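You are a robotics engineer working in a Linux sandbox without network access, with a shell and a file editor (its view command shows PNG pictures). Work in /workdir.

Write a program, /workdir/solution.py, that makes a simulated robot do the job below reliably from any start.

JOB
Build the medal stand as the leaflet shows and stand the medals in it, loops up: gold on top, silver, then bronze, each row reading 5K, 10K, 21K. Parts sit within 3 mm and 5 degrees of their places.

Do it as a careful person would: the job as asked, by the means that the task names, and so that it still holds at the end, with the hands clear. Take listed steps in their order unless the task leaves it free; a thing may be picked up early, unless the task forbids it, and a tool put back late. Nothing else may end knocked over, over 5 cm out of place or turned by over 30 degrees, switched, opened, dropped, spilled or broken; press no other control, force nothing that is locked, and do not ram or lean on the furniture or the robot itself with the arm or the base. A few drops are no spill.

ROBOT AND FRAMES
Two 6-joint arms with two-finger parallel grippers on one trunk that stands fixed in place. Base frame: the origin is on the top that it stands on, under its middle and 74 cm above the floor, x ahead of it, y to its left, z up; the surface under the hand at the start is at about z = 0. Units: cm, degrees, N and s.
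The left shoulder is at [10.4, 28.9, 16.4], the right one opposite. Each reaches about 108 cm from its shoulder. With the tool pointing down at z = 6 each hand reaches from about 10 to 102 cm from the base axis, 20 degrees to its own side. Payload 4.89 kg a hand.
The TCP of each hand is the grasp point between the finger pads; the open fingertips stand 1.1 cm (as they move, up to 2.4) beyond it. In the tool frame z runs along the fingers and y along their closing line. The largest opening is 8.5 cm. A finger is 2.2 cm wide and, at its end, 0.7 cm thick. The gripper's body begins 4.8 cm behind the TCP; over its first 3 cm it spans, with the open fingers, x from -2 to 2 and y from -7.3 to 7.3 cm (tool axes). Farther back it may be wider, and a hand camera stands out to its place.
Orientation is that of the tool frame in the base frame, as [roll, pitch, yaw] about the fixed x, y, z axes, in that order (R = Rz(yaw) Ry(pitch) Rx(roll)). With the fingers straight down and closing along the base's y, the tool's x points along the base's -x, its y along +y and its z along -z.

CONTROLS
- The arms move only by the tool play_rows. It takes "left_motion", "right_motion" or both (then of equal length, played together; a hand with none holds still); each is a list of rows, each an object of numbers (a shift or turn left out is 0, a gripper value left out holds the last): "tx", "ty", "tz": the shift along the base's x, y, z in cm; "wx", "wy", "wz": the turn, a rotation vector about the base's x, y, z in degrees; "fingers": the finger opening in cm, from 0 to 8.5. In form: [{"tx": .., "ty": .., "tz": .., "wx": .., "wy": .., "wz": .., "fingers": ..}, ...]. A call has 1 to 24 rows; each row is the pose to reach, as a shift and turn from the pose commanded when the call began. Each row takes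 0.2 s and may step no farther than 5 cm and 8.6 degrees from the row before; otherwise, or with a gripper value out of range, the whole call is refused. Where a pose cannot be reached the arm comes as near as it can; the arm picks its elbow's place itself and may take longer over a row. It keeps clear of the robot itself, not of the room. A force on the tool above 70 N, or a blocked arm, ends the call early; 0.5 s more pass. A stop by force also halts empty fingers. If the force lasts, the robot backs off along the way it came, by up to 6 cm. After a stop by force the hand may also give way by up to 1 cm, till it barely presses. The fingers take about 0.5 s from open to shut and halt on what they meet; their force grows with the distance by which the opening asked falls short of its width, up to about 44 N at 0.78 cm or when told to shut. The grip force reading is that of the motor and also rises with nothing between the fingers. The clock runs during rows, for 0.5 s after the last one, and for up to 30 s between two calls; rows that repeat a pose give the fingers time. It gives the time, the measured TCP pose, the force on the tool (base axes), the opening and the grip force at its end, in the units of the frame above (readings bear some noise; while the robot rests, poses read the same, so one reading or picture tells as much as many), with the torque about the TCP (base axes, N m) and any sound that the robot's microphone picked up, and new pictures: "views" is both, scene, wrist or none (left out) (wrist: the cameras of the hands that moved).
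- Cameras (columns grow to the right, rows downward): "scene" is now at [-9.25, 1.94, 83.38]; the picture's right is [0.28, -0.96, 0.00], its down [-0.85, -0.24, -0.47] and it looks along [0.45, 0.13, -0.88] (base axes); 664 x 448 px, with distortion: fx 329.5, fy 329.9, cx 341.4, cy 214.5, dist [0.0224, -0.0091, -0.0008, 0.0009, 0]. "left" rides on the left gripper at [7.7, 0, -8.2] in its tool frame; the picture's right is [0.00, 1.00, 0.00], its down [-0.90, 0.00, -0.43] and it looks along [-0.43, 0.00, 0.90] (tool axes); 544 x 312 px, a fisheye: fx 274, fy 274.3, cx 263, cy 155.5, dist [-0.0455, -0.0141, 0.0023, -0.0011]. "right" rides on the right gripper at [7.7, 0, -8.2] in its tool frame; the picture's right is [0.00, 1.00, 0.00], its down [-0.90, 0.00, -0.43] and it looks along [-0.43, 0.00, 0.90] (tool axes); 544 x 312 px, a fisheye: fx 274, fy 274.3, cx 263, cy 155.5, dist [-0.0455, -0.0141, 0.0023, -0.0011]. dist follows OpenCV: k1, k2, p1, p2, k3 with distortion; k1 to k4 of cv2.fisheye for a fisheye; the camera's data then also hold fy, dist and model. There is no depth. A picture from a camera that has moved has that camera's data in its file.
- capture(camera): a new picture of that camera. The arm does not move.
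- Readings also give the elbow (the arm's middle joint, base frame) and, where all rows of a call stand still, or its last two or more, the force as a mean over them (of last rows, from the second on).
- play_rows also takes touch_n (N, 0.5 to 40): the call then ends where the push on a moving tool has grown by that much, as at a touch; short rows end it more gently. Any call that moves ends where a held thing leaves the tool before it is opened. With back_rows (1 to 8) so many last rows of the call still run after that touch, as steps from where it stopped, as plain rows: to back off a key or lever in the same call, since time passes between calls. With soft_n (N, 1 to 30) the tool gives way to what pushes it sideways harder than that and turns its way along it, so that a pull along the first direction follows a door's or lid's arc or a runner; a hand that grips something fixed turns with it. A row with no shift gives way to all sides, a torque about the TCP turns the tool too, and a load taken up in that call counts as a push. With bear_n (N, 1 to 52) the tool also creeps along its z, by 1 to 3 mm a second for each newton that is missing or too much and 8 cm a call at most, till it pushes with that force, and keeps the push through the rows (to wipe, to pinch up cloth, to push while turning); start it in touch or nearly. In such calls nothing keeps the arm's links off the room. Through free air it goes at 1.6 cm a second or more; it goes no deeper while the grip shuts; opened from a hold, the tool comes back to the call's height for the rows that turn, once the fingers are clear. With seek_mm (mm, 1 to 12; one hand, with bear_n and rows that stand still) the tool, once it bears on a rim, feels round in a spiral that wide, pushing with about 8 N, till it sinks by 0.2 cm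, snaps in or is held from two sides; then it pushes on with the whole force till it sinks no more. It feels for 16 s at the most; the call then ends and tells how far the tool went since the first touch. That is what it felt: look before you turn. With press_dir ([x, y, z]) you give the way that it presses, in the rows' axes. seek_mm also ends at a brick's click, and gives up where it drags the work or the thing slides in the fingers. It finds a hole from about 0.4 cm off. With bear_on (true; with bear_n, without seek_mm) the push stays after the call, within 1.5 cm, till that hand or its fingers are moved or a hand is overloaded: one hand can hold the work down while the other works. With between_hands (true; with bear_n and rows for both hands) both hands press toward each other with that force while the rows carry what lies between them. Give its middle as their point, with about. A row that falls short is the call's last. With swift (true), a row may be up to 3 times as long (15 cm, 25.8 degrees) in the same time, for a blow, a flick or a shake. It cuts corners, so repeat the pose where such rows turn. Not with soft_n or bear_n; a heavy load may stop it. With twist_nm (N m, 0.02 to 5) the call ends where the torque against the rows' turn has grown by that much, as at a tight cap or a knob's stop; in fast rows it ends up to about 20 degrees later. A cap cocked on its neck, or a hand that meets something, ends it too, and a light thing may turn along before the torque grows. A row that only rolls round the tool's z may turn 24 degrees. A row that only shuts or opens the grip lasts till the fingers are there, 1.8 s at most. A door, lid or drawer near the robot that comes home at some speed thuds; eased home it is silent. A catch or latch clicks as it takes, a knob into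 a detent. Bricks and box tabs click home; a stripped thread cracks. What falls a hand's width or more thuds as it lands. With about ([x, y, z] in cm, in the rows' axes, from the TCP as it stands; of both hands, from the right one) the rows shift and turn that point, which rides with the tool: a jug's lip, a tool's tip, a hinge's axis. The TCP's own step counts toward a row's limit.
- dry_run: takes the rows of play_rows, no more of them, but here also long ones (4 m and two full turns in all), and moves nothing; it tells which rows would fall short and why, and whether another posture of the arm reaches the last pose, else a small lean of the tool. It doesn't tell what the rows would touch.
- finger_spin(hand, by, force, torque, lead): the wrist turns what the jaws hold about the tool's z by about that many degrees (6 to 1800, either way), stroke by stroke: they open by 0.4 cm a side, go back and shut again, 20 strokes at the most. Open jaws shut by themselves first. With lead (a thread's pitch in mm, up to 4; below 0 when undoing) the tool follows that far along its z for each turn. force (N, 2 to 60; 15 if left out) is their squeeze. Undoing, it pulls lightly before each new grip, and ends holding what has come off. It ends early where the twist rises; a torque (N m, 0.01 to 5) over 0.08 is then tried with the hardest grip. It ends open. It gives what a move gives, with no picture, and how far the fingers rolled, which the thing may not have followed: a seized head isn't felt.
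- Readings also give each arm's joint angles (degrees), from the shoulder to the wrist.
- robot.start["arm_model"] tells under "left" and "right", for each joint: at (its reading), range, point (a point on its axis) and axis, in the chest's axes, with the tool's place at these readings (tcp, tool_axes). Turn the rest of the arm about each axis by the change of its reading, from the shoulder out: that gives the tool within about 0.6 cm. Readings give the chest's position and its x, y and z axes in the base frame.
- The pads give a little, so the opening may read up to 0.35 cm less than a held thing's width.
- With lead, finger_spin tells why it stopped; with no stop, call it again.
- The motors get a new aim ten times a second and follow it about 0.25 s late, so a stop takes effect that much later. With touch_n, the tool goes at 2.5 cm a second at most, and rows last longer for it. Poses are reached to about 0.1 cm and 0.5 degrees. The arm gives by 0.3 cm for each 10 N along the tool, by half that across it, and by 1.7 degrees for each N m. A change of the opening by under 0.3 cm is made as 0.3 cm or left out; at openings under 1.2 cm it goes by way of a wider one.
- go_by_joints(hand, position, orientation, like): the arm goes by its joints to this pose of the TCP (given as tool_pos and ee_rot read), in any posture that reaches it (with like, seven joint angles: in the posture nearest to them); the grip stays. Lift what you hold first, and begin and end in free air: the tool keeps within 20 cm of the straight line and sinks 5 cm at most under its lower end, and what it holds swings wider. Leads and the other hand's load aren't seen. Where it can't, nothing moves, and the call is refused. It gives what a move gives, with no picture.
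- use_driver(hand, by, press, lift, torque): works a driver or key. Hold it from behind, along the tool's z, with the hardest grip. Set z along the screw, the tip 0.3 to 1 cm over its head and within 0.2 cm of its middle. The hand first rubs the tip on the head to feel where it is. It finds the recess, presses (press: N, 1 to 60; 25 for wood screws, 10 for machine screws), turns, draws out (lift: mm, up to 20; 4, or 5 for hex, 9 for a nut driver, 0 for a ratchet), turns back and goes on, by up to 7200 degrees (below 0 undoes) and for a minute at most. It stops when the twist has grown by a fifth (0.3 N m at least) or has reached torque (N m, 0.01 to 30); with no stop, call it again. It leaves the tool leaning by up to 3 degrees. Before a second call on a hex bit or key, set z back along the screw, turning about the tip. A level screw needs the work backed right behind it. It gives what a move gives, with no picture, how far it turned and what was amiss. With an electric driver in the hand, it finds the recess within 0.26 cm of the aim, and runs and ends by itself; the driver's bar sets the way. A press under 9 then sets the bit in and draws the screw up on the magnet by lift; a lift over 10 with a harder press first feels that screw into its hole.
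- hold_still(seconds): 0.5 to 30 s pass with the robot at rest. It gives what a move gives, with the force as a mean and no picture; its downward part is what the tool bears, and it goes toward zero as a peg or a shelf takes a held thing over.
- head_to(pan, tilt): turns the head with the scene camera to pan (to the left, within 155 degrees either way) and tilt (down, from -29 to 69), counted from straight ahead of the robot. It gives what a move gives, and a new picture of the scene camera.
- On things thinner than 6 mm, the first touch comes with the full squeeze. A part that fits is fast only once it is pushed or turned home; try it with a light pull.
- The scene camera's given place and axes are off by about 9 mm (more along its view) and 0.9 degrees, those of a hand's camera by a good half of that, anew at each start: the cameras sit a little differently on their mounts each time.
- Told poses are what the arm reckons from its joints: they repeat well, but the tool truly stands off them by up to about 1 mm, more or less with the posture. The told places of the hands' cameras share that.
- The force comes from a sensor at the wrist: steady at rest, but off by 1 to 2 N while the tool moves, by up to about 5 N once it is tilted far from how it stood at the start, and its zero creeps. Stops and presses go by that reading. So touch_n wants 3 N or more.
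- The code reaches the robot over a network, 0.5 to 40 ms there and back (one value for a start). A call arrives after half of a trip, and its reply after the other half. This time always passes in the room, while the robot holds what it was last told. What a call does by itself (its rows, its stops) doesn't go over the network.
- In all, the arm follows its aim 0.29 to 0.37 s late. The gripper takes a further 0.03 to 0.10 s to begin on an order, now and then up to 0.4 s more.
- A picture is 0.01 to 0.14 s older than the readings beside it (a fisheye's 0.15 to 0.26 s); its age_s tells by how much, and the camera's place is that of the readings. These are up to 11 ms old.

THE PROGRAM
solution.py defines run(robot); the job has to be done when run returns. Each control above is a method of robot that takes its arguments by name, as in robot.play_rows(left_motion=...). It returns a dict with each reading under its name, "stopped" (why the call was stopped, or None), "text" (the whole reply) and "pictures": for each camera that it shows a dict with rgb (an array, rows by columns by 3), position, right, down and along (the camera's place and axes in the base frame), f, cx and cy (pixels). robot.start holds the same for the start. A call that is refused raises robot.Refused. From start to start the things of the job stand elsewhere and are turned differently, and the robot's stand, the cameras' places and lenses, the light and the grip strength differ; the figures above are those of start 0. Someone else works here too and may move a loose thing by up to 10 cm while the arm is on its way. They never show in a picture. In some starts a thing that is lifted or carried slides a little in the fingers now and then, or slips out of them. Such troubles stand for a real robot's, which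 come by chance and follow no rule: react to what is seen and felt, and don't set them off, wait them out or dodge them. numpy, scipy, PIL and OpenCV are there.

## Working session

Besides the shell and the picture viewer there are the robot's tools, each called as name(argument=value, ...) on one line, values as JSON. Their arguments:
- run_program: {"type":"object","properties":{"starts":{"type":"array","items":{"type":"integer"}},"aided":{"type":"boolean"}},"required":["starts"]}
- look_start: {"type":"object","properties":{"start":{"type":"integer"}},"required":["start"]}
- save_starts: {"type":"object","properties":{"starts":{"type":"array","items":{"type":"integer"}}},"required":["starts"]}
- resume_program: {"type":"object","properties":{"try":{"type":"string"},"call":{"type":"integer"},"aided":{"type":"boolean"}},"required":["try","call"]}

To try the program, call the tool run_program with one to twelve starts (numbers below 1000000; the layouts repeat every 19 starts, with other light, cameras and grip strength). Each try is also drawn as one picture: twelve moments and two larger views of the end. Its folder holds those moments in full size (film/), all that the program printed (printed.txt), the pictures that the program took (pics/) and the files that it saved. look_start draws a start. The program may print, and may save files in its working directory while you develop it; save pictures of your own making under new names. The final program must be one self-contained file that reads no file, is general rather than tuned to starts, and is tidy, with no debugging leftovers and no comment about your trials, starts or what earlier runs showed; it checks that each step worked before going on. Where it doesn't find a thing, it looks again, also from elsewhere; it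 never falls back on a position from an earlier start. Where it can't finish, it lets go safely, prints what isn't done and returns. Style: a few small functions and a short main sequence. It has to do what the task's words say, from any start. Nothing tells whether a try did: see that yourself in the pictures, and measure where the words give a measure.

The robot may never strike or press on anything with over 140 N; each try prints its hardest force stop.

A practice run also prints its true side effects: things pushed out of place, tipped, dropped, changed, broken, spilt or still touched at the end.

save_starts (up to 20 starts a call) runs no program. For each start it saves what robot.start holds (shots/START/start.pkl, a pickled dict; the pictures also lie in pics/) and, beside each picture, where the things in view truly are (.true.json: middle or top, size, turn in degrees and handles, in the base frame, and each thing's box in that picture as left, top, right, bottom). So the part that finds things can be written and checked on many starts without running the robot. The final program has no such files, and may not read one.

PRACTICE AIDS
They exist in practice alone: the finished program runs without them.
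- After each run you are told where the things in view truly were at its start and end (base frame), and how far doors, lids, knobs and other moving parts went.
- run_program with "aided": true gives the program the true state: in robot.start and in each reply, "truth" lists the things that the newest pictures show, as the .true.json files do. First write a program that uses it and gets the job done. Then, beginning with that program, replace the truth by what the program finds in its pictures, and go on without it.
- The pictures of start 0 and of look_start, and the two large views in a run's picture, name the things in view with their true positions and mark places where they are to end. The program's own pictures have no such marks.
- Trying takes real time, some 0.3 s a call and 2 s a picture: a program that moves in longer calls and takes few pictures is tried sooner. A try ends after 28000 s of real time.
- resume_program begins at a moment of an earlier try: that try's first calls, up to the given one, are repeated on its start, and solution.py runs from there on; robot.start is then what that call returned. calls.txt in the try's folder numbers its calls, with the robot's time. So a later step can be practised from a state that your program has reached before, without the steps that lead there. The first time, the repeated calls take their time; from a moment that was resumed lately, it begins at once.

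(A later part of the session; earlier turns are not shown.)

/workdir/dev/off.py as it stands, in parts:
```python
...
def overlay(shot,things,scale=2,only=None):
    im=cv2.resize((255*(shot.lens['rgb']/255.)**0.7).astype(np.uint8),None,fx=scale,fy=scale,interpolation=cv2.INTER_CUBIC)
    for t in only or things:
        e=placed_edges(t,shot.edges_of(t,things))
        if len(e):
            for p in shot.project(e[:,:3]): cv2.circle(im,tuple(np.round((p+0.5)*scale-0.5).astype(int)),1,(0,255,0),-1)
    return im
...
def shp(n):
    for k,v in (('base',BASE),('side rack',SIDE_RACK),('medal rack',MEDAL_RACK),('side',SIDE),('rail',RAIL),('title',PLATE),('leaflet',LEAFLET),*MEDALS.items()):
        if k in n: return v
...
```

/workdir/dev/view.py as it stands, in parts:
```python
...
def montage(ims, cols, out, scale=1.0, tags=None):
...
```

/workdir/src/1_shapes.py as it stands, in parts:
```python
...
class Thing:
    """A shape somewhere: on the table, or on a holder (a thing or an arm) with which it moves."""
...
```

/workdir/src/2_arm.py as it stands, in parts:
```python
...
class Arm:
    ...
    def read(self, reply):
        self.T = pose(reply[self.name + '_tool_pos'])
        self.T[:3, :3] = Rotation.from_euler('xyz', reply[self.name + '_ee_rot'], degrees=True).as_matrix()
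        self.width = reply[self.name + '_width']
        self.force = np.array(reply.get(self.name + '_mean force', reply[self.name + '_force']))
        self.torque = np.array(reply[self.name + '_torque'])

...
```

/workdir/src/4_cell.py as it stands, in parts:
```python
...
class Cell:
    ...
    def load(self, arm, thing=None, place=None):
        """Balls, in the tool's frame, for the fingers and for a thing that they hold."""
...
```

```bash
cd /workdir && cat src/5_find.py src/6_handle.py dev/e6.py dev/wrap.py dev/off.py
```

```text
# ---------------------------------------------------------------- finding

TINTS = {'walnut': ((-0.85, 0.26, 0.18), (0.35, 0.07, 0.08)), 'oak': ((-0.45, 0.22, 0.37), (0.3, 0.06, 0.09)),
         'teak': ((-1, 0.35, 0.42), (0.5, 0.08, 0.13)), 'grey': ((-1.1, -0.04, -0.09), (0.45, 0.07, 0.08)),
         'print': ((-0.9, 0.25, 0.3), (0.5, 0.13, 0.2))}


def colour_map(shots, colour, z):
    """How well the table's places, at a height, show a colour in the shots."""
    points, (mean, spread) = flat_grid(z), TINTS[colour]
    weights = np.array([shot.sees(points) / norm(points - shot.T[:3, 3], axis=1) ** 2 for shot in shots])
    likeness = np.array([np.exp(-(((shot.tints(points) - mean) / spread) ** 2).sum(1) / 2) for shot in shots])
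    return np.float32((weights * likeness).sum(0) / (weights.sum(0) + 2e-5)).reshape(TABLE.shape[:2])


def candidates(shape, shots, yaws=np.arange(0, 360, 3)):
    """Places on the table where the colours suit a shape, the best first."""
    maps = {key: colour_map(shots, *key) for key in {(patch[0], patch[5]) for patch in shape.patches}}
    span, scores = np.arange(-42, 43) * GRID, []
    for yaw in yaws:
        u, v = np.moveaxis(np.stack(np.meshgrid(span, span, indexing='ij'), -1) @ flat(0, 0, 0, yaw)[:2, :2], -1, 0)
        kernels = dict.fromkeys(maps, 0)
        for colour, x, y, length, width, z, weight in shape.patches:
            inside = np.clip(np.minimum(length / 2 - abs(u - x), width / 2 - abs(v - y)) / GRID + 0.5, 0, 1)
            kernels[colour, z] += weight * inside / inside.sum()
        scores.append(sum(cv2.filter2D(maps[key], -1, np.float32(kernels[key]), borderType=cv2.BORDER_CONSTANT) for key in maps))
    score, turn = np.max(scores, 0).ravel(), yaws[np.argmax(scores, 0)].ravel()
    while score.max() > 0.03:
        T = flat(*flat_grid(0)[score.argmax()], turn[score.argmax()])
        yield T
        x, y, _ = np.abs(apply(inv(T), flat_grid(0)).T)
        score[(x < shape.length * 0.7) & (y < shape.thickness * 0.7)] = 0


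def fit_best(thing, places, shots, things, **options):
    """Fits a thing from each of some places, and leaves it where it matches best."""
    tried, arm, mount = [], shots[0].arm, shots[0].arm.mount
    for thing.place in places:
        arm.mount = mount
        tried.append((fit(thing, shots, things, **options), thing.place, arm.mount))
    match, thing.place, arm.mount = max(tried, key=lambda result: result[0])
    return match


def turns(T, count):
    return [T @ flat(0, 0, 0, yaw) for yaw in np.arange(count) * 360 / count]


def locate(cell, thing, shots, count=1, **options):
    """Finds a thing on the table, trying so many ways round; tells how well it matches."""
    others = [t.T for t in cell.things if t.shape is thing.shape and t is not thing]
    best = 0, thing.place
    for T in itertools.islice(candidates(thing.shape, shots), 5):
        if all(norm((inv(other) @ T)[:2, 3] / (12, 1.8)) > 1 for other in others):
            match = fit_best(thing, turns(T, count), shots, cell.things, **options)
            best = max(best, (match, thing.place), key=lambda result: result[0])
            if match > 0.65:
                break
    thing.place = best[1]
    return best[0]


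def survey(cell, kit, shift):
    """Looks over the table with each hand, learns how its camera sits, and finds the things."""
    cell.things, shots = [Thing('unknown', Shape(oblong(40, 27), 150), flat(60, 0)), kit.base], []
    for arm in cell.arms[::-1]:
        cell.use(arm)
        own = [cell.shoot(arm) for x, y in ((30, 55), (30, 25), (52, 10), (30, -5))
               if cell.go(arm, flat(x + shift, shift - arm.inward * y, 48) @ pose(turn=15 * Y) @ DOWN, 1.2)]
        place = next(candidates(BASE, own))
        cell.things = [kit.base]
        joints = arm.joints(flat(*place[:2, 3], 31) @ DOWN)
        own += [cell.shoot(arm) for spin in (120, 0, -120) if cell.go(arm, arm.body(np.r_[joints[:5], spin])[0])]
        match = fit_best(kit.base, turns(place, 2), own, cell.things, reach=20, mount_leeway=MOUNT)
        print('base', round(match, 2))
        shots += own
        cell.things = [Thing('unknown', Shape(oblong(40, 27), 150), flat(60, 0)), kit.base]
    cell.things = [kit.base, Thing('leaflet', LEAFLET, next(candidates(LEAFLET, shots, np.arange(-60, 61, 3))))]
    for thing, count in [(kit.side_rack, 2), (kit.medal_rack, 4)] + [(rail, 1) for rail in kit.rails]:
        cell.things += [t for t in kit.all if t.rests_on(thing)]
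        print(thing.name, round(locate(cell, thing, shots, count, reach=9), 2))


METALS = {'gold': (0.24, 0.95), 'silver': (-0.04, -0.09), 'bronze': (0.5, 0.5)}
MEDAL_FACE = np.array([(x, 0, z) for x in np.arange(-1.2, 1.3, 0.3) for z in np.arange(2.2, 4.3, 0.3)])
SEATED = (0.1, 0.1, 0.05, 0.3, 0.3, 0.5)


def read_medals(cell, kit):
    """Tells each medal's metal by its colour and its race by its outline."""
    rack = kit.medal_rack
    shots = [cell.view(rack.T[:3, 3] + 3 * Z, apply(rack.T, eye)) for eye in ((-17, 0, 22), (17, 0, 22))]
    shots = [shot for shot in shots if shot]
    print('rack', len(shots), round(fit_best(rack, turns(rack.T, 2), shots, cell.things), 2))
    kinds, costs = list(itertools.product(METALS, MEDALS)), []
    for thing in kit.medals:
        face, boxes = apply(thing.T, MEDAL_FACE), [box for t in cell.things if t is not thing for box in t.boxes()]
        tint = np.median(np.vstack([shot.tints(face)[shot.sees(face, boxes)] for shot in shots]), 0)
        matches, place = {}, thing.place
        for race, thing.shape in MEDALS.items():
            matches[race], thing.place = fit(thing, shots, cell.things, SEATED, 3), place
        print(tint.round(2), np.round(list(matches.values()), 2))
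        costs.append([norm(tint[1:] - METALS[metal]) - matches[race] for metal, race in kinds])
    for thing, kind in zip(kit.medals, linear_sum_assignment(costs)[1]):
        thing.name, thing.shape = '%s %s medal' % kinds[kind], MEDALS[kinds[kind][1]]


# ---------------------------------------------------------------- handling parts

class Seat:
    """Where a part belongs: its place on a holder, how deep it goes in there, and whether either way round will do."""

    def __init__(self, holder, place, depth, reversible):
        self.holder, self.place, self.depth, self.reversible = holder, place, depth, reversible

    @property
    def T(self):
        return self.holder.T @ self.place


def grips(shape):
    """Tool poses in a part's frame, each with a cost."""
    for tilt, (x, z), flip in itertools.product((0, 12, -12, 24, -24, 36, -36), shape.holds, (0, 180)):
        tips = flat(x, 0, z + 1.1 * abs(np.sin(np.radians(tilt))), flip) @ pose(turn=tilt * Y) @ DOWN
        yield tips @ flat(0, 0, -fingertips(shape.thickness)), abs(tilt) / 30 + abs(x - shape.holds[0][0]) / 6


HOVER = 7


def room_at(cell, arm, T, part=None):
    """The arm's room at a tool pose and above it, with the other arm out of the way."""
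    return cell.clearance(arm, [arm.joints(raised(T, h)) for h in (0, HOVER / 2, HOVER)], partner=NOTHING, ignore=part)


def ways(cell, part, seat):
    """Arms, grips and turns of the seat by which a part can be taken to it, the roomiest first."""
    found = []
    for arm, (grip, cost) in itertools.product(cell.arms, grips(part.shape)):
        room = room_at(cell, arm, part.T @ grip, part)
        for turn in (0, 180)[:1 + seat.reversible] if room > 0 else ():
            least = min(room, room_at(cell, arm, seat.T @ flat(0, 0, 0, turn) @ grip, part))
            if least > 0:
                found.append((min(least, 2.5) - cost - (turn > 0) * 0.2 + (arm is cell.active) * 0.3, arm, grip, turn))
    return [way[1:] for way in sorted(found, key=lambda way: -way[0])]


def root_of(thing):
    return root_of(thing.holder) if thing.holder else thing


def look_at(cell, shot, thing):
    root = root_of(thing)
    before = root.T
    match = [fit(root, [shot], cell.things)]
    if thing is not root:
        match.append(fit(thing, [shot], cell.things, SEATED, 3))
    print(' look', thing.name, np.round(match, 2), (root.T - before)[:3, 3].round(2), thing.place[:3, 3].round(2))
    return match[0]


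def take(cell, arm, part, grip):
    arm.move(raised(part.T @ grip, 3), step=2, rest=0)
    stopped = arm.move(part.T @ grip, step=0.5, touch_n=6)
    arm.play([arm.T] * 2, 0)
    print(' take', stopped, arm.width)
    actual = inv(part.T) @ arm.T @ inv(grip)
    part.place, part.holder = inv(flat(actual[0, 3], 0, actual[2, 3]) @ grip), arm
    arm.move(raised(arm.T, 3), step=0.6, rest=0)


def put(cell, arm, part, seat, turn):
    look_at(cell, cell.shoot(arm), seat.holder)
    goal = seat.T @ flat(0, 0, 0, turn) @ inv(part.place)
    arm.move(raised(goal, seat.depth + 0.6), step=0.5, touch_n=5)
    arm.move(raised(goal, -0.3), step=0.12, rest=0, touch_n=3.5)
    print(' put', np.round((inv(seat.T) @ part.T)[:3, 3], 2), arm.width)
    if (arm.T - goal)[2, 3] > 0.2:
        arm.play([arm.T] * 3, bear_n=8, seek_mm=4, press_dir=[0, 0, -1])
        print(' seek', np.round((inv(seat.T) @ part.T)[:3, 3], 2), DEV['events'][-1][3].split('\n')[-1])
    part.put(seat.T @ flat(0, 0, 0, turn), seat.holder)
    arm.play([arm.T] * 2, part.shape.opening)
    arm.move(raised(arm.T, HOVER), step=1.5)
    look_at(cell, cell.shoot(arm), part)


def install(cell, part, seat):
    for attempt in range(3):
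        options = ways(cell, part, seat)
        for arm, grip, turn in options:
            cell.use(arm)
            if cell.go(arm, raised(part.T @ grip, HOVER), part.shape.opening):
                break
        else:
            raise Trouble('no way')
        print(part.name, len(options), arm.name, np.round(turn_of(grip @ DOWN)), turn)
        if look_at(cell, cell.shoot(arm), part) > 0.4:
            break
        root = root_of(part)
        shots = [cell.view(root.T[:3, 3], root.T[:3, 3] + (dx, 0, 45)) for dx in (-10, 10)]
        print('MOVED?', locate(cell, root, [s for s in shots if s], {RAIL: 1, MEDAL_RACK: 4}.get(root.shape, 2), reach=9))
    take(cell, arm, part, grip)
    if not cell.go(arm, raised(seat.T @ flat(0, 0, 0, turn) @ inv(part.place), seat.depth + 2.5)):
        raise Trouble('no way there')
    if arm.width < part.shape.thickness - 0.2:
        cell.shoot(arm)
        raise Trouble('lost')
    put(cell, arm, part, seat, turn)

def run(robot):
    cell, kit = Cell(Spy(robot)), Kit()
    try:
        for arm in cell.arms:
            arm.move(raised(arm.T, max(0, 42 - arm.T[2, 3])), 1.2)
        survey(cell, kit, 0)
        read_medals(cell, kit)
        base = kit.base
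        steps = [(side, Seat(base, flat(x, 1.5, 1, 90), 1, False)) for side, x in zip(kit.sides, (-11, 11))]
        steps += [(kit.plate, Seat(base, flat(0, -8.5, 1), 1, True))]
        steps += [(rail, Seat(base, flat(0, y, z), 1.4, True)) for rail, y, z in zip(kit.rails, (-3.5, 1.5, 6.5), (3.7, 6.7, 9.7))]
        for part, seat in steps:
            install(cell, part, seat)
        medals = {m.name: m for m in kit.medals}
        for metal, rail in zip(METALS, kit.rails[::-1]):
            for race, x in zip(MEDALS, COLUMNS):
                s = np.sign(rail.place[0, 0])
                install(cell, medals[f'{metal} {race} medal'], Seat(rail, flat(s * x, 0, 1.3, 90 - 90 * s), 1.5, True))
        cell.park(cell.active)
    except Exception:
        traceback.print_exc()
    finally:
        dump()
        print('\n' * 60)


import pickle, traceback, time
DEV = dict(shots=[], events=[], truth=None)
class Spy:
    def __init__(s, robot):
        s.r, s.start, s.Refused, s.n = robot, robot.start, robot.Refused, 0
        DEV['truth'] = robot.start.get('truth'); DEV['spy'] = s; s.last = robot.start
    def __getattr__(s, name):
        def call(**kw):
            out = getattr(s.r, name)(**kw); s.n += 1
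            if name != 'dry_run':
                if 'clock' in out: s.last = out
                if out.get('truth') is not None and out.get('pictures'): DEV['truth'] = out['truth']
                DEV['events'].append((s.n, name, {k: (v[-1], len(v)) if 'motion' in k else v for k, v in kw.items()}, out['text']))
            return out
        return call
_shoot = Cell.shoot
def shoot(self, arm):
    shot = _shoot(self, arm)
    import sys
    DEV['shots'].append(dict(n=DEV['spy'].n, by=sys._getframe(1).f_code.co_name, pic=shot.lens, arm=arm.name, mount=arm.mount.copy(), truth=DEV['truth'],
                             arms={a.name: (a.T.copy(), a.width) for a in self.arms},
                             things=[(t.name, t.T.copy(), getattr(t.holder, 'name', None)) for t in self.things]))
    return shot
Cell.shoot = shoot
def dump():
    DEV['start'] = {k: v for k, v in DEV['spy'].start.items() if k != 'pictures'}
    pickle.dump({k: v for k, v in DEV.items() if k != 'spy'}, open('log.pkl', 'wb'))
import glob,pickle,sys,time,os
sys.path.insert(0,'/workdir/dev')
for f in sorted(glob.glob('/workdir/src/[1-7]*.py')): exec(compile(open(f).read(),f,'exec'))
from view import montage
np.set_printoptions(precision=3,suppress=True,linewidth=170)
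class Fake:
    Refused=Exception
    def __init__(s,start): s.start=start
    def dry_run(s,**k): return dict(text='every row is in reach')
def load(run):
    L=pickle.load(open(run+'/log.pkl','rb'))
    cell=Cell(Fake(L['start'])); shots=[]
    for s in L['shots']:
        for a in cell.arms: a.T,a.width=s['arms'][a.name]
        arm=[a for a in cell.arms if a.name==s['arm']][0]
        sh=Shot(s['pic'],arm,cell.other(arm)); sh.log=s; shots.append(sh)
    return L,cell,shots
def truth_T(t):
    n=t['name']; x,y,_=t['centre']; z=t['foot_top_z'][0]
    return flat(x,y,z,t['yaw']+(90 if 'side' in n and 'sided' not in n else 0))
def shape_of(n):
    for k,v in (('base',BASE),('stepped',SIDE),('rail',RAIL),('title',PLATE),('round',MEDALS['5K']),('six',MEDALS['10K']),('square',MEDALS['21K'])):
        if k in n: return v
def overlay(shot,things,scale=2,only=None):
    im=cv2.resize((255*(shot.lens['rgb']/255.)**0.7).astype(np.uint8),None,fx=scale,fy=scale,interpolation=cv2.INTER_CUBIC)
    for t in only or things:
        e=placed_edges(t,shot.edges_of(t,things))
        if len(e):
            for p in shot.project(e[:,:3]): cv2.circle(im,tuple(np.round((p+0.5)*scale-0.5).astype(int)),1,(0,255,0),-1)
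    return im
def err(T,U):
    D=inv(U)@T; return np.r_[D[:3,3],turn_of(D)]
def shp(n):
    for k,v in (('base',BASE),('side rack',SIDE_RACK),('medal rack',MEDAL_RACK),('side',SIDE),('rail',RAIL),('title',PLATE),('leaflet',LEAFLET),*MEDALS.items()):
        if k in n: return v
_src=open('/workdir/dev/e5.py').read(); exec(_src[_src.index('def truth_things'):_src.index('def run')])
SURVEYS=sorted(glob.glob('/workdir/runs/008_*'))+['/workdir/runs/006_start1','/workdir/runs/006_start3']
```

```bash
cd /workdir && ls runs && cat runs/009_start8/printed.txt | grep -v '^$' | tail -60 && cat dev/t10.py && sed -n 1,30p dev/e5.py && cat dev/show.py dev/view.py
```

```text
002_start1
003_start15
004_start2
005_start2
006_start1
006_start3
007_start3
008_start0
008_start10
008_start11
008_start2
008_start4
008_start5
008_start6
008_start7
008_start8
008_start9
009_start0
009_start10
009_start2
009_start4
009_start6
009_start7
009_start8
009_start9
 take None 1.2
 look base [0.93] [-0.01 -0.01  0.01] [32.22  3.13  0.05]
 put [-0.03  0.05  1.03] 1.2
 seek [-0.53 -0.38  0.33] stopped in row 3 (left hand): it sank and bears again, or is held from two sides; the commanded pose is now the measured one
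 look side [0.77 0.69] [-0.35  0.06  0.04] [11.   1.4  1. ]
title plate 36 left [  0.  -0. 180.] 0
 look title plate [0.68 0.5 ] [ 0.04  0.02 -0.  ] [-7.52  0.01  0.6 ]
 take None 0.39
 look base [0.33] [ 0.02 -0.04 -0.01] [31.89  3.15  0.08]
 put [-0.08  0.04 -0.06] 0.39
 look title plate [0.67 0.5 ] [ 0.05  0.01 -0.02] [-0.02 -8.5   1.  ]
rail 64 left [ 0. -0.  0.] 0
 look rail [0.6] [-0.02 -0.01  0.02] [3.969e+01 5.555e+01 4.000e-02]
 take None 2.6
 look base [0.82] [-0.03  0.    0.03] [31.91  3.16  0.08]
 put [-0.05  0.01 -0.06] 2.6
 look rail [0.91 0.75] [-0.   -0.01  0.02] [-0.03 -3.51  3.73]
rail 80 left [ 0. -0.  0.] 0
 look rail [0.5] [-0.11 -0.02  0.01] [34.52 42.98 -0.  ]
 take None 2.6
 look base [0.85] [ 0.01  0.01 -0.02] [31.92  3.16  0.08]
 put [-0.03  0.06 -0.1 ] 2.6
 look rail [0.78 0.75] [-0.03 -0.03 -0.  ] [-0.03  1.5   6.73]
rail 106 left [ 0. -0.  0.] 0
 look rail [0.6] [-0.12  0.    0.01] [39.89 32.74  0.04]
 take None 2.6
 look base [0.87] [-0.01  0.02 -0.02] [31.88  3.16  0.05]
 put [-0.02  0.04  0.01] 2.6
 look rail [0.89 0.75] [ 0.02 -0.01 -0.  ] [-0.03  6.49  9.74]
gold 5K medal 40 left [ 0. -0.  0.] 0
 look gold 5K medal [0.76 0.7 ] [-0.04  0.    0.03] [-2.48 -0.    0.6 ]
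 take None 0.39
 look rail [0.86 0.38] [0.01 0.01 0.01] [-0.05  6.5   9.76]
 put [-0.03  0.01 -0.05] 0.39
 look gold 5K medal [0.89 0.7 ] [-0.04 -0.02 -0.03] [-6.41  0.    1.3 ]
gold 10K medal 36 left [ 0. -0.  0.] 0
 look gold 10K medal [0.88 0.86] [ 0.02 -0.03  0.01] [ 2.51 -6.41  0.6 ]
 take None 0.39
 look rail [0.92 0.6 ] [-0.    0.03 -0.02] [-0.05  6.5   9.78]
 put [-0.06  0.    0.  ] 0.39
 look gold 10K medal [0.9  0.71] [ 0.01  0.02 -0.01] [-0.01  0.02  1.3 ]
gold 21K medal 48 left [ 0. -0.  0.] 0
 look gold 21K medal [0.8  0.57] [-0.04 -0.01  0.  ] [7.51 0.04 0.6 ]
 take None 0.39
 look rail [0.92 0.69] [-0.01 -0.01  0.01] [-0.08  6.49  9.8 ]
 put [ 0.   -0.01 -0.03] 0.39
 look gold 21K medal [0.83 0.73] [-0.01 -0.01 -0.01] [ 6.34 -0.01  1.29]
silver 5K medal 52 left [  0.  -0. 180.] 0
 look silver 5K medal [0.84 0.75] [0.05 0.04 0.04] [7.49 6.41 0.6 ]
 take None 0.39
Traceback (most recent call last):
  File "solution.py", line 832, in run
    install(cell, medals[f'{metal} {race} medal'], Seat(rail, flat(s * x, 0, 1.3, 90 - 90 * s), 1.5, True))
    ~~~~~~~^^^^^^^^^^^^^^^^^^^^^^^^^^^^^^^^^^^^^^^^^^^^^^^^^^^^^^^^^^^^^^^^^^^^^^^^^^^^^^^^^^^^^^^^^^^^^^^^
  File "solution.py", line 779, in install
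    if not cell.go(arm, raised(seat.T @ flat(0, 0, 0, turn) @ inv(part.place), seat.depth + 2.5)):
           ~~~~~~~^^^^^^^^^^^^^^^^^^^^^^^^^^^^^^^^^^^^^^^^^^^^^^^^^^^^^^^^^^^^^^^^^^^^^^^^^^^^^^^
  File "solution.py", line 540, in go
    raise Trouble(f'the {arm.name} arm was stopped on its way: {stopped}')
<run_path>.Trouble: the left arm was stopped on its way: stopped in row 19 (left hand): the held thing left the tool; the commanded pose is now the measured one
exec(open('/workdir/dev/off.py').read())
# in-hand truth at each place hover
for run in sys.argv[1:]:
    L=pickle.load(open(run+'/log.pkl','rb')); out=[]
    for s in L['shots']:
        held=[(n,T) for n,T,h in s['things'] if h in ('left','right')]
        if held and s['truth']:
            n,T=held[0]; S=shp(n); c=apply(T,(0,0,S.height/2))
            t=min(s['truth'],key=lambda t:norm(np.array(t['centre'])-c))
            d=(np.array(t['centre'])-c)@T[:3,:3]
            flag=abs(d[0])>0.16 or abs(d[2])>0.16 or t['tilt']>0
            out.append(f"{n[:10]}({d[0]:.2f},{d[2]:.2f},t{t['tilt']})" if flag else '.')
    print(run[5:],*out)

def view_from(spot, yaw, tilt):
    return flat(*spot, yaw) @ pose(turn=tilt * Y) @ DOWN

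def truth_things(tr):
    def T(t): return flat(*t['centre'][:2], t['foot_top_z'][0], t['yaw'] + 90 * ('stepped' in t['name']))
    by = lambda k: [t for t in tr if k in t['name']]
    base = Thing('base', BASE, T(by('base')[0]))
    a, b = [T(t) for t in by('stepped')]
    mid = a.copy(); mid[:3, 3] = (a[:3, 3] + b[:3, 3]) / 2
    srack = Thing('side rack', SIDE_RACK, mid @ flat(0, 0, -1))
    sides = [Thing('side', SIDE, flat(0, y, 1), srack) for y in (2.5, -2.5)]
    rails = [Thing('rail', RAIL, T(t)) for t in by('rail')]
    mrack = Thing('medal rack', MEDAL_RACK, T(by('title')[0]) @ inv(flat(-7.5, 0, 0.6, -90)))
    plate = Thing('title plate', PLATE, flat(-7.5, 0, 0.6, -90), mrack)
    rows = [('bronze 21K', 'gold 5K', 'silver 10K'), ('silver 21K', 'bronze 5K', 'gold 10K'), ('silver 5K', 'gold 21K', 'bronze 10K')]
    medals = {n: Thing(n, MEDALS[n.split()[1]], flat(x, y, 0.6, -90), mrack) for x, row in zip((-2.5, 2.5, 7.5), rows) for y, n in zip((6.4, 0, -6.4), row)}
    return base, srack, sides, rails, mrack, plate, medals

def run(robot):
    cell = Cell(Spy(robot))
    try:
        base, srack, sides, rails, mrack, plate, medals = truth_things(robot.start['truth'])
        for arm in cell.arms:
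            arm.move(raised(arm.T, max(0, 42 - arm.T[2, 3])), 1.2)
        wall = Thing('table', Shape(oblong(20, 27), 150), flat(60, 0))
        real = [base, srack, *sides, *rails, mrack, plate, *medals.values()]
        for arm, spots in zip(cell.arms[::-1], ([(32, -50, 48), (30, -25, 48), (30, 0, 48)], [(32, 55, 48), (30, 25, 48), (30, -5, 48)])):
            cell.things = [wall]
            cell.use(arm)
import sys,pickle
sys.path.insert(0,'dev')
from view import montage
L=pickle.load(open(sys.argv[1]+'/log.pkl','rb'))
idx=eval(sys.argv[2]) if len(sys.argv)>2 else range(len(L['shots']))
S=[L['shots'][i] for i in idx]
montage([s['pic']['rgb'] for s in S],int(sys.argv[3]) if len(sys.argv)>3 else 3,'pics/m.png',float(sys.argv[4]) if len(sys.argv)>4 else 1,[f"{i} {s['arm']} {s['by']}" for i,s in zip(idx,S)])
import cv2, numpy as np, pickle
def montage(ims, cols, out, scale=1.0, tags=None):
    ims=[cv2.resize(np.ascontiguousarray(i),None,fx=scale,fy=scale,interpolation=cv2.INTER_CUBIC) for i in ims]
    if tags:
        for i,t in zip(ims,tags): cv2.putText(i,str(t),(5,18),cv2.FONT_HERSHEY_SIMPLEX,0.6,(255,255,0),2)
    h=max(i.shape[0] for i in ims); w=max(i.shape[1] for i in ims)
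    rows=(len(ims)+cols-1)//cols
    M=np.zeros((rows*h,cols*w,3),np.uint8)
    for k,i in enumerate(ims):
        if i.ndim==2: i=np.dstack([i]*3)
        M[k//cols*h:k//cols*h+i.shape[0],k%cols*w:k%cols*w+i.shape[1]]=i
    cv2.imwrite(out,M[:,:,::-1])
```

```bash
cd /workdir && ls runs/009_start8 && cat runs/009_start7/printed.txt | grep -v '^$' | head -120
```

```text
calls.txt
film
film.png
log.pkl
pics
printed.txt
solution.py
base 1.0
base 0.98
side rack 0.84
medal rack 0.77
rail 0.88
rail 0.87
rail 0.92
rack 2 0.71
[-1.14 -0.06 -0.07] [0.43 0.59 0.43]
[-1.88  0.25  1.43] [0.63 0.58 0.58]
[-1.94  0.55  0.61] [0.32 0.4  0.66]
[-1.78  0.24  1.38] [0.56 0.59 0.24]
[-2.13  0.59  0.7 ] [0.65 0.42 0.55]
[-1.25 -0.05 -0.1 ] [0.53 0.5  0.67]
[-1.81  0.54  0.57] [0.39 0.64 0.41]
[-1.75  0.26  1.33] [0.48 0.24 0.59]
[-0.99 -0.03 -0.04] [0.38 0.5  0.36]
side 36 left [  0.  -0. 180.] 0
 look side [0.75 0.5 ] [ 0.13 -0.13  0.03] [-0.01  2.5   1.  ]
 take None 1.2
 look base [0.62] [-0.08 -0.4   0.05] [25.37  8.44  0.06]
 put [-0.2   0.1   2.41] 1.2
 seek [-0.06  0.03  1.88] head pan, tilt: [16.1, 62.5]
 look side [0.69 0.42] [0.02 0.08 0.01] [-10.96   1.49   1.01]
side 44 left [ 0. -0.  0.] 0
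 look side [0.62 0.78] [-0.22  0.18  0.02] [-0.03 -2.5   1.  ]
 take None 1.2
 look base [0.7] [0.16 0.3  0.01] [25.55  8.82  0.07]
 put [0.   0.01 0.98] 1.2
 seek [-0.19 -0.15 -0.18] stopped in row 3 (left hand): it sank and bears again, or is held from two sides; the commanded pose is now the measured one
 look side [0.69 0.75] [-0.03  0.04  0.02] [11.    1.42  0.99]
title plate 38 left [ 0. -0.  0.] 0
 look title plate [0.7 0.5] [0.05 0.03 0.04] [-7.51 -0.04  0.6 ]
 take None 0.4
 look base [0.5] [-0.12 -0.18 -0.02] [25.4   8.68  0.07]
 put [-0.08 -0.06  0.84] 0.4
 seek [ 0.3  -0.27 -0.07] stopped in row 3 (left hand): it sank and bears again, or is held from two sides; the commanded pose is now the measured one
 look title plate [0.63 0.25] [-0.06  0.18 -0.02] [ 0.03 -8.5   1.  ]
rail 64 left [ 0. -0.  0.] 0
 look rail [0.3] [0.02 0.08 0.02] [41.62 55.67 -0.08]
MOVED? 0.9473684210526315
rail 64 left [ 0. -0.  0.] 0
 look rail [0.6] [0.02 0.09 0.02] [4.161e+01 5.568e+01 3.000e-02]
 take None 2.6
 look base [0.65] [-0.16 -0.05  0.01] [25.17  8.81  0.06]
 put [-0.    0.01  0.56] 2.6
 seek [0.15 0.07 0.01] stopped in row 3 (left hand): it sank and bears again, or is held from two sides; the commanded pose is now the measured one
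 look rail [0.68 0.75] [0.06 0.03 0.02] [ 0.   -3.46  3.76]
rail 68 left [ 0. -0.  0.] 0
 look rail [0.5] [-0.01  0.05  0.02] [ 3.294e+01  6.592e+01 -6.000e-02]
 take None 2.6
 look base [0.81] [-0.03 -0.02  0.05] [25.19  8.82  0.13]
 put [-0.02  0.03  0.42] 2.6
 seek [-0.06 -0.23 -0.01] head pan, tilt: [16.1, 62.5]
 look rail [0.64 0.38] [0.06 0.13 0.06] [0.1  1.49 6.75]
rail 56 left [ 0. -0.  0.] 0
 look rail [0.4] [-0.   -0.17  0.01] [ 4.044e+01  4.617e+01 -1.000e-02]
MOVED? 0.8648648648648649
rail 56 left [ 0. -0.  0.] 0
 look rail [0.6] [ 0.01 -0.2   0.02] [40.44 46.15  0.  ]
 take None 2.6
 look base [0.72] [-0.01  0.05  0.03] [25.25  9.    0.22]
 put [0.   0.04 1.11] 2.6
 seek [ 0.05 -0.03  0.27] stopped in row 3 (left hand): it sank and bears again, or is held from two sides; the commanded pose is now the measured one
 look rail [0.65 0.25] [-0.03 -0.04 -0.05] [0.07 6.45 9.76]
gold 5K medal 44 left [ 0. -0.  0.] 0
 look gold 5K medal [0.79 0.86] [ 0.01 -0.01  0.01] [-2.5   0.01  0.6 ]
 take None 0.4
 look rail [0.72 0.48] [-0.02 -0.02  0.03] [0.02 6.47 9.77]
 put [-0.04 -0.02  0.84] 0.4
 seek [-0.03 -0.05  0.78] head pan, tilt: [16.1, 62.5]
 look gold 5K medal [0.71 0.36] [0.03 0.03 0.02] [-6.4  -0.03  1.3 ]
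gold 10K medal 44 left [ 0. -0.  0.] 0
 look gold 10K medal [0.91 0.86] [-0.01 -0.01  0.02] [ 2.5  -6.41  0.6 ]
 take None 0.4
 look rail [0.79 0.4 ] [ 0.04 -0.02  0.03] [0.03 6.47 9.8 ]
 put [-0.06 -0.03  0.19] 0.4
 look gold 10K medal [0.75 0.67] [ 0.01 -0.01  0.  ] [0.02 0.14 1.3 ]
gold 21K medal 46 left [ 0. -0.  0.] 0
 look gold 21K medal [0.85 0.7 ] [0.01 0.01 0.03] [7.5  0.01 0.6 ]
 take None 0.4
 look rail [0.75 0.53] [ 0.01 -0.05  0.01] [0.05 6.47 9.83]
 put [-0.01  0.01 -0.07] 0.4
 look gold 21K medal [0.71 0.5 ] [0.02 0.02 0.  ] [6.4 0.1 1.3]
silver 5K medal 48 left [ 0. -0.  0.] 0
 look silver 5K medal [0.73 0.79] [ 0.01  0.06 -0.02] [7.5  6.39 0.6 ]
 take None 0.4
 look rail [0.61 0.38] [-0.02 -0.02  0.04] [0.03 1.48 6.77]
 put [ 0.   -0.04  0.07] 0.4
 look silver 5K medal [0.6  0.38] [-0.03 -0.02 -0.  ] [-6.4   0.06  1.3 ]
silver 10K medal 36 left [ 0. -0.  0.] 0
 look silver 10K medal [0.87 0.84] [-0.   -0.08 -0.02] [-2.49 -6.4   0.6 ]
 take None 0.4
 look rail [0.56 0.  ] [ 0.04 -0.01  0.04] [0.04 1.47 6.78]
 put [0.04 0.06 0.62] 0.4
 seek [0.04 0.1  0.47] head pan, tilt: [16.1, 62.5]
 look silver 10K medal [0.47 0.39] [ 0.01 -0.14  0.01] [-0.03 -0.02  1.3 ]
silver 21K medal 36 left [ 0. -0.  0.] 0
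 look silver 21K medal [0.63 0.7 ] [0.02 0.05 0.02] [2.5  6.38 0.6 ]
 take None 0.4
 look rail [0.48 0.41] [ 0.05 -0.05 -0.  ] [0.05 1.48 6.8 ]
 put [-0.01  0.05  0.37] 0.4
 seek [-0.12  0.07  0.2 ] head pan, tilt: [16.1, 62.5]
 look silver 21K medal [0.52 0.5 ] [0.07 0.13 0.02] [6.4  0.05 1.3 ]
bronze 5K medal 48 left [ 0. -0.  0.] 0
 look bronze 5K medal [0.9  0.86] [ 0.   -0.04 -0.04] [ 2.51 -0.02  0.6 ]
 take None 0.4
 look rail [0.57 0.62] [-0.11 -0.05  0.02] [ 0.   -3.51  3.76]
 put [-0.05  0.01 -0.23] 0.4
 look bronze 5K medal [0.65 0.38] [-0.01  0.01 -0.02] [-6.41  0.15  1.3 ]
bronze 10K medal 44 left [ 0. -0.  0.] 0
 look bronze 10K medal [0.9  0.79] [0.01 0.03 0.02] [ 7.5  -6.43  0.6 ]
 take None 0.4
 look rail [0.43 0.6 ] [-0.08 -0.02 -0.02] [-0.01 -3.49  3.77]
 put [-0.06 -0.01  0.35] 0.4
 seek [-0.26  0.09  0.1 ] head pan, tilt: [16.1, 62.5]
 look bronze 10K medal [0.66 0.39] [ 0.09  0.03 -0.12] [-0.02  0.03  1.3 ]
bronze 21K medal 39 left [  0.  -0. 180.] 0
 look bronze 21K medal [0.88 0.7 ] [-0.2  -0.1   0.01] [-2.52  6.4   0.6 ]
 take None 0.4
```

View /workdir/runs/009_start7/film.png

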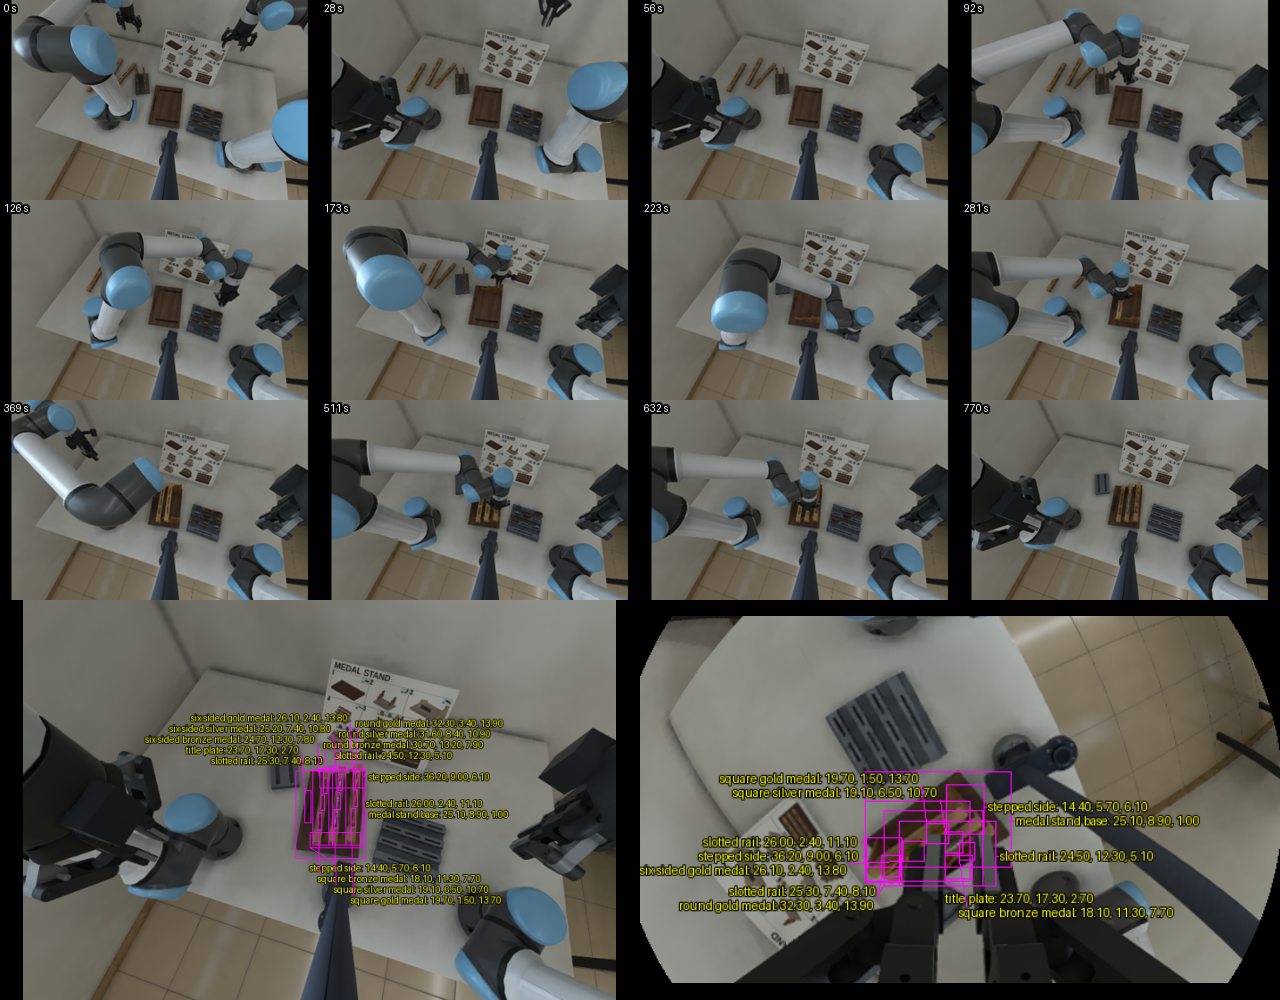

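```bash
cd /workdir && tail -70 runs/009_start7/printed.txt | grep -v '^$'; python3 - <<'E'
import pickle
L=pickle.load(open('runs/009_start7/log.pkl','rb'))
for t in L['truth']: print(t)
print(L['events'][-1][3])
for e in L['events']:
    if 'seek_mm' in e[2]: print(e[0], [l for l in e[3].split('\n') if 'stop' in l or 'sank' in l or 'felt' in l or 'heard' in l])
E
head -30 runs/009_start7/calls.txt
```

```text
 seek [-0.26  0.09  0.1 ] head pan, tilt: [16.1, 62.5]
 look bronze 10K medal [0.66 0.39] [ 0.09  0.03 -0.12] [-0.02  0.03  1.3 ]
bronze 21K medal 39 left [  0.  -0. 180.] 0
 look bronze 21K medal [0.88 0.7 ] [-0.2  -0.1   0.01] [-2.52  6.4   0.6 ]
 take None 0.4
 look rail [0.63 0.69] [-0.17  0.19 -0.08] [ 0.   -3.41  3.79]
 put [-0.    0.05  0.67] 0.4
 seek [0.06 0.15 0.51] head pan, tilt: [16.1, 62.5]
 look bronze 21K medal [0.71 0.6 ] [ 0.02  0.03 -0.05] [6.39 0.02 1.3 ]
{'name': 'medal stand base', 'centre': [25.1, 8.9, 1.0], 'size': [29.0, 20.0, 2.0], 'yaw': -171.0, 'tilt': 0, 'foot_top_z': [0.0, 2.0]}
{'name': 'stepped side', 'centre': [36.2, 9.0, 6.1], 'size': [1.2, 15.0, 10.1], 'yaw': -171.0, 'tilt': 0, 'foot_top_z': [1.0, 11.1]}
{'name': 'stepped side', 'centre': [14.4, 5.7, 6.1], 'size': [1.2, 15.0, 10.1], 'yaw': -171.0, 'tilt': 0, 'foot_top_z': [1.0, 11.1]}
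{'name': 'slotted rail', 'centre': [25.3, 7.4, 8.1], 'size': [26.0, 2.6, 2.8], 'yaw': -171.0, 'tilt': 0, 'foot_top_z': [6.7, 9.5]}
{'name': 'slotted rail', 'centre': [26.0, 2.4, 11.1], 'size': [26.0, 2.6, 2.8], 'yaw': 9.0, 'tilt': 0, 'foot_top_z': [9.7, 12.5]}
{'name': 'slotted rail', 'centre': [24.5, 12.3, 5.1], 'size': [26.0, 2.6, 2.8], 'yaw': -171.0, 'tilt': 0, 'foot_top_z': [3.7, 6.5]}
{'name': 'title plate', 'centre': [23.7, 17.3, 2.7], 'size': [11.0, 0.4, 3.4], 'yaw': -172.0, 'tilt': 0, 'foot_top_z': [1.0, 4.4]}
{'name': 'round bronze medal', 'centre': [30.7, 13.2, 7.9], 'size': [5.0, 0.4, 5.7], 'yaw': -171.0, 'tilt': 3, 'foot_top_z': [4.9, 10.9]}
{'name': 'six sided bronze medal', 'centre': [24.7, 12.3, 7.8], 'size': [5.6, 0.4, 5.6], 'yaw': -171.0, 'tilt': 0, 'foot_top_z': [5.0, 10.6]}
{'name': 'square bronze medal', 'centre': [18.1, 11.3, 7.7], 'size': [4.6, 0.4, 5.3], 'yaw': -172.0, 'tilt': 0, 'foot_top_z': [5.0, 10.3]}
{'name': 'round silver medal', 'centre': [31.6, 8.4, 10.9], 'size': [5.0, 0.4, 5.7], 'yaw': -171.0, 'tilt': 0, 'foot_top_z': [8.0, 13.8]}
{'name': 'six sided silver medal', 'centre': [25.2, 7.4, 10.8], 'size': [5.6, 0.4, 5.6], 'yaw': -171.0, 'tilt': 0, 'foot_top_z': [8.0, 13.6]}
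{'name': 'square silver medal', 'centre': [19.1, 6.5, 10.7], 'size': [4.6, 0.4, 5.3], 'yaw': -171.0, 'tilt': 0, 'foot_top_z': [8.0, 13.3]}
{'name': 'round gold medal', 'centre': [32.3, 3.4, 13.9], 'size': [5.0, 0.4, 5.7], 'yaw': -171.0, 'tilt': 1, 'foot_top_z': [11.0, 16.8]}
{'name': 'six sided gold medal', 'centre': [26.1, 2.4, 13.8], 'size': [5.6, 0.4, 5.6], 'yaw': -171.0, 'tilt': 0, 'foot_top_z': [11.0, 16.6]}
{'name': 'square gold medal', 'centre': [19.7, 1.5, 13.7], 'size': [4.6, 0.4, 5.3], 'yaw': -171.0, 'tilt': 0, 'foot_top_z': [11.0, 16.3]}
clock: 770.1
left_tool_pos: [-7.44, 21.95, 57.09]
left_ee_rot: [-179.9, 0.3, 90.0]
left_force: [1.0, 0.6, -0.2]
left_torque: [-0.08, 0.14, -0.01]
left_width: 1.6
left_grip_force: 0.0
left_joint angles: [90.0, -26.2, 0.0, 73.3, 47.4, 89.9, 0.0]
left_elbow: [5.32, 60.79, 54.52]
right_tool_pos: [4.46, -17.93, 57.07]
right_ee_rot: [-179.5, -0.1, -120.3]
right_force: [0.1, 0.4, -0.4]
right_torque: [-0.03, 0.0, 0.0]
right_width: 1.2
right_grip_force: 0.0
right_joint angles: [60.5, -25.8, 0.0, 73.0, 47.0, 90.5, 0.8]
right_elbow: [-3.7, -57.7, 54.68]
left joints allow a turn about the tool's z of: [170.0, -170.0]
chest position: [0.01, -0.01, 16.39]
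chest axes: [[1.0, 0.0, 0.0], [0.0, 1.0, 0.0], [0.0, 0.0, 1.0]]
head pan, tilt: [16.1, 62.5]
84 []
102 ['stopped in row 3 (left hand): it sank and bears again, or is held from two sides; the commanded pose is now the measured one']
119 ['stopped in row 3 (left hand): it sank and bears again, or is held from two sides; the commanded pose is now the measured one']
146 ['stopped in row 3 (left hand): it sank and bears again, or is held from two sides; the commanded pose is now the measured one']
164 []
195 ['stopped in row 3 (left hand): it sank and bears again, or is held from two sides; the commanded pose is now the measured one']
213 []
281 []
299 []
333 []
352 []
1 1.9 s play_rows
2 3.5 s play_rows
3 3.6 s dry_run
4 8.2 s play_rows
5 11.7 s play_rows
6 11.7 s dry_run
7 16.4 s play_rows
8 17.8 s play_rows
9 17.9 s capture
10 17.9 s dry_run
11 22.6 s play_rows
12 23.6 s play_rows
13 23.7 s capture
14 23.7 s dry_run
15 27.6 s play_rows
16 27.6 s capture
17 27.7 s dry_run
18 30.9 s play_rows
19 31.0 s capture
20 31.5 s dry_run
21 36.2 s play_rows
22 39.2 s play_rows
23 39.3 s capture
24 39.3 s dry_run
25 44.0 s play_rows
26 45.0 s play_rows
27 45.1 s capture
28 45.1 s dry_run
29 49.8 s play_rows
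30 50.8 s play_rows
```

```bash
cd /workdir && python3 - <<'E'
exec(open('dev/off.py').read())
L,cell,shots=load('runs/009_start7')
ims=[];tags=[]
for i,s in enumerate(shots):
    held=[(n,T) for n,T,h in s.log['things'] if h in ('left','right')]
    if held and len(ims)<9:
        s.arm.mount=s.log['mount']
        things=[Thing(n,shp(n),T) for n,T,h in s.log['things']]
        me=[t for t,(n,T,h) in zip(things,s.log['things']) if h in ('left','right')]
        ims.append(overlay(s,things,2,me)[:, 250:800]);tags.append(f'{i} {held[0][0]}')
montage(ims,3,'pics/m.png',0.8,tags)
E
```

```text
(no output)
```

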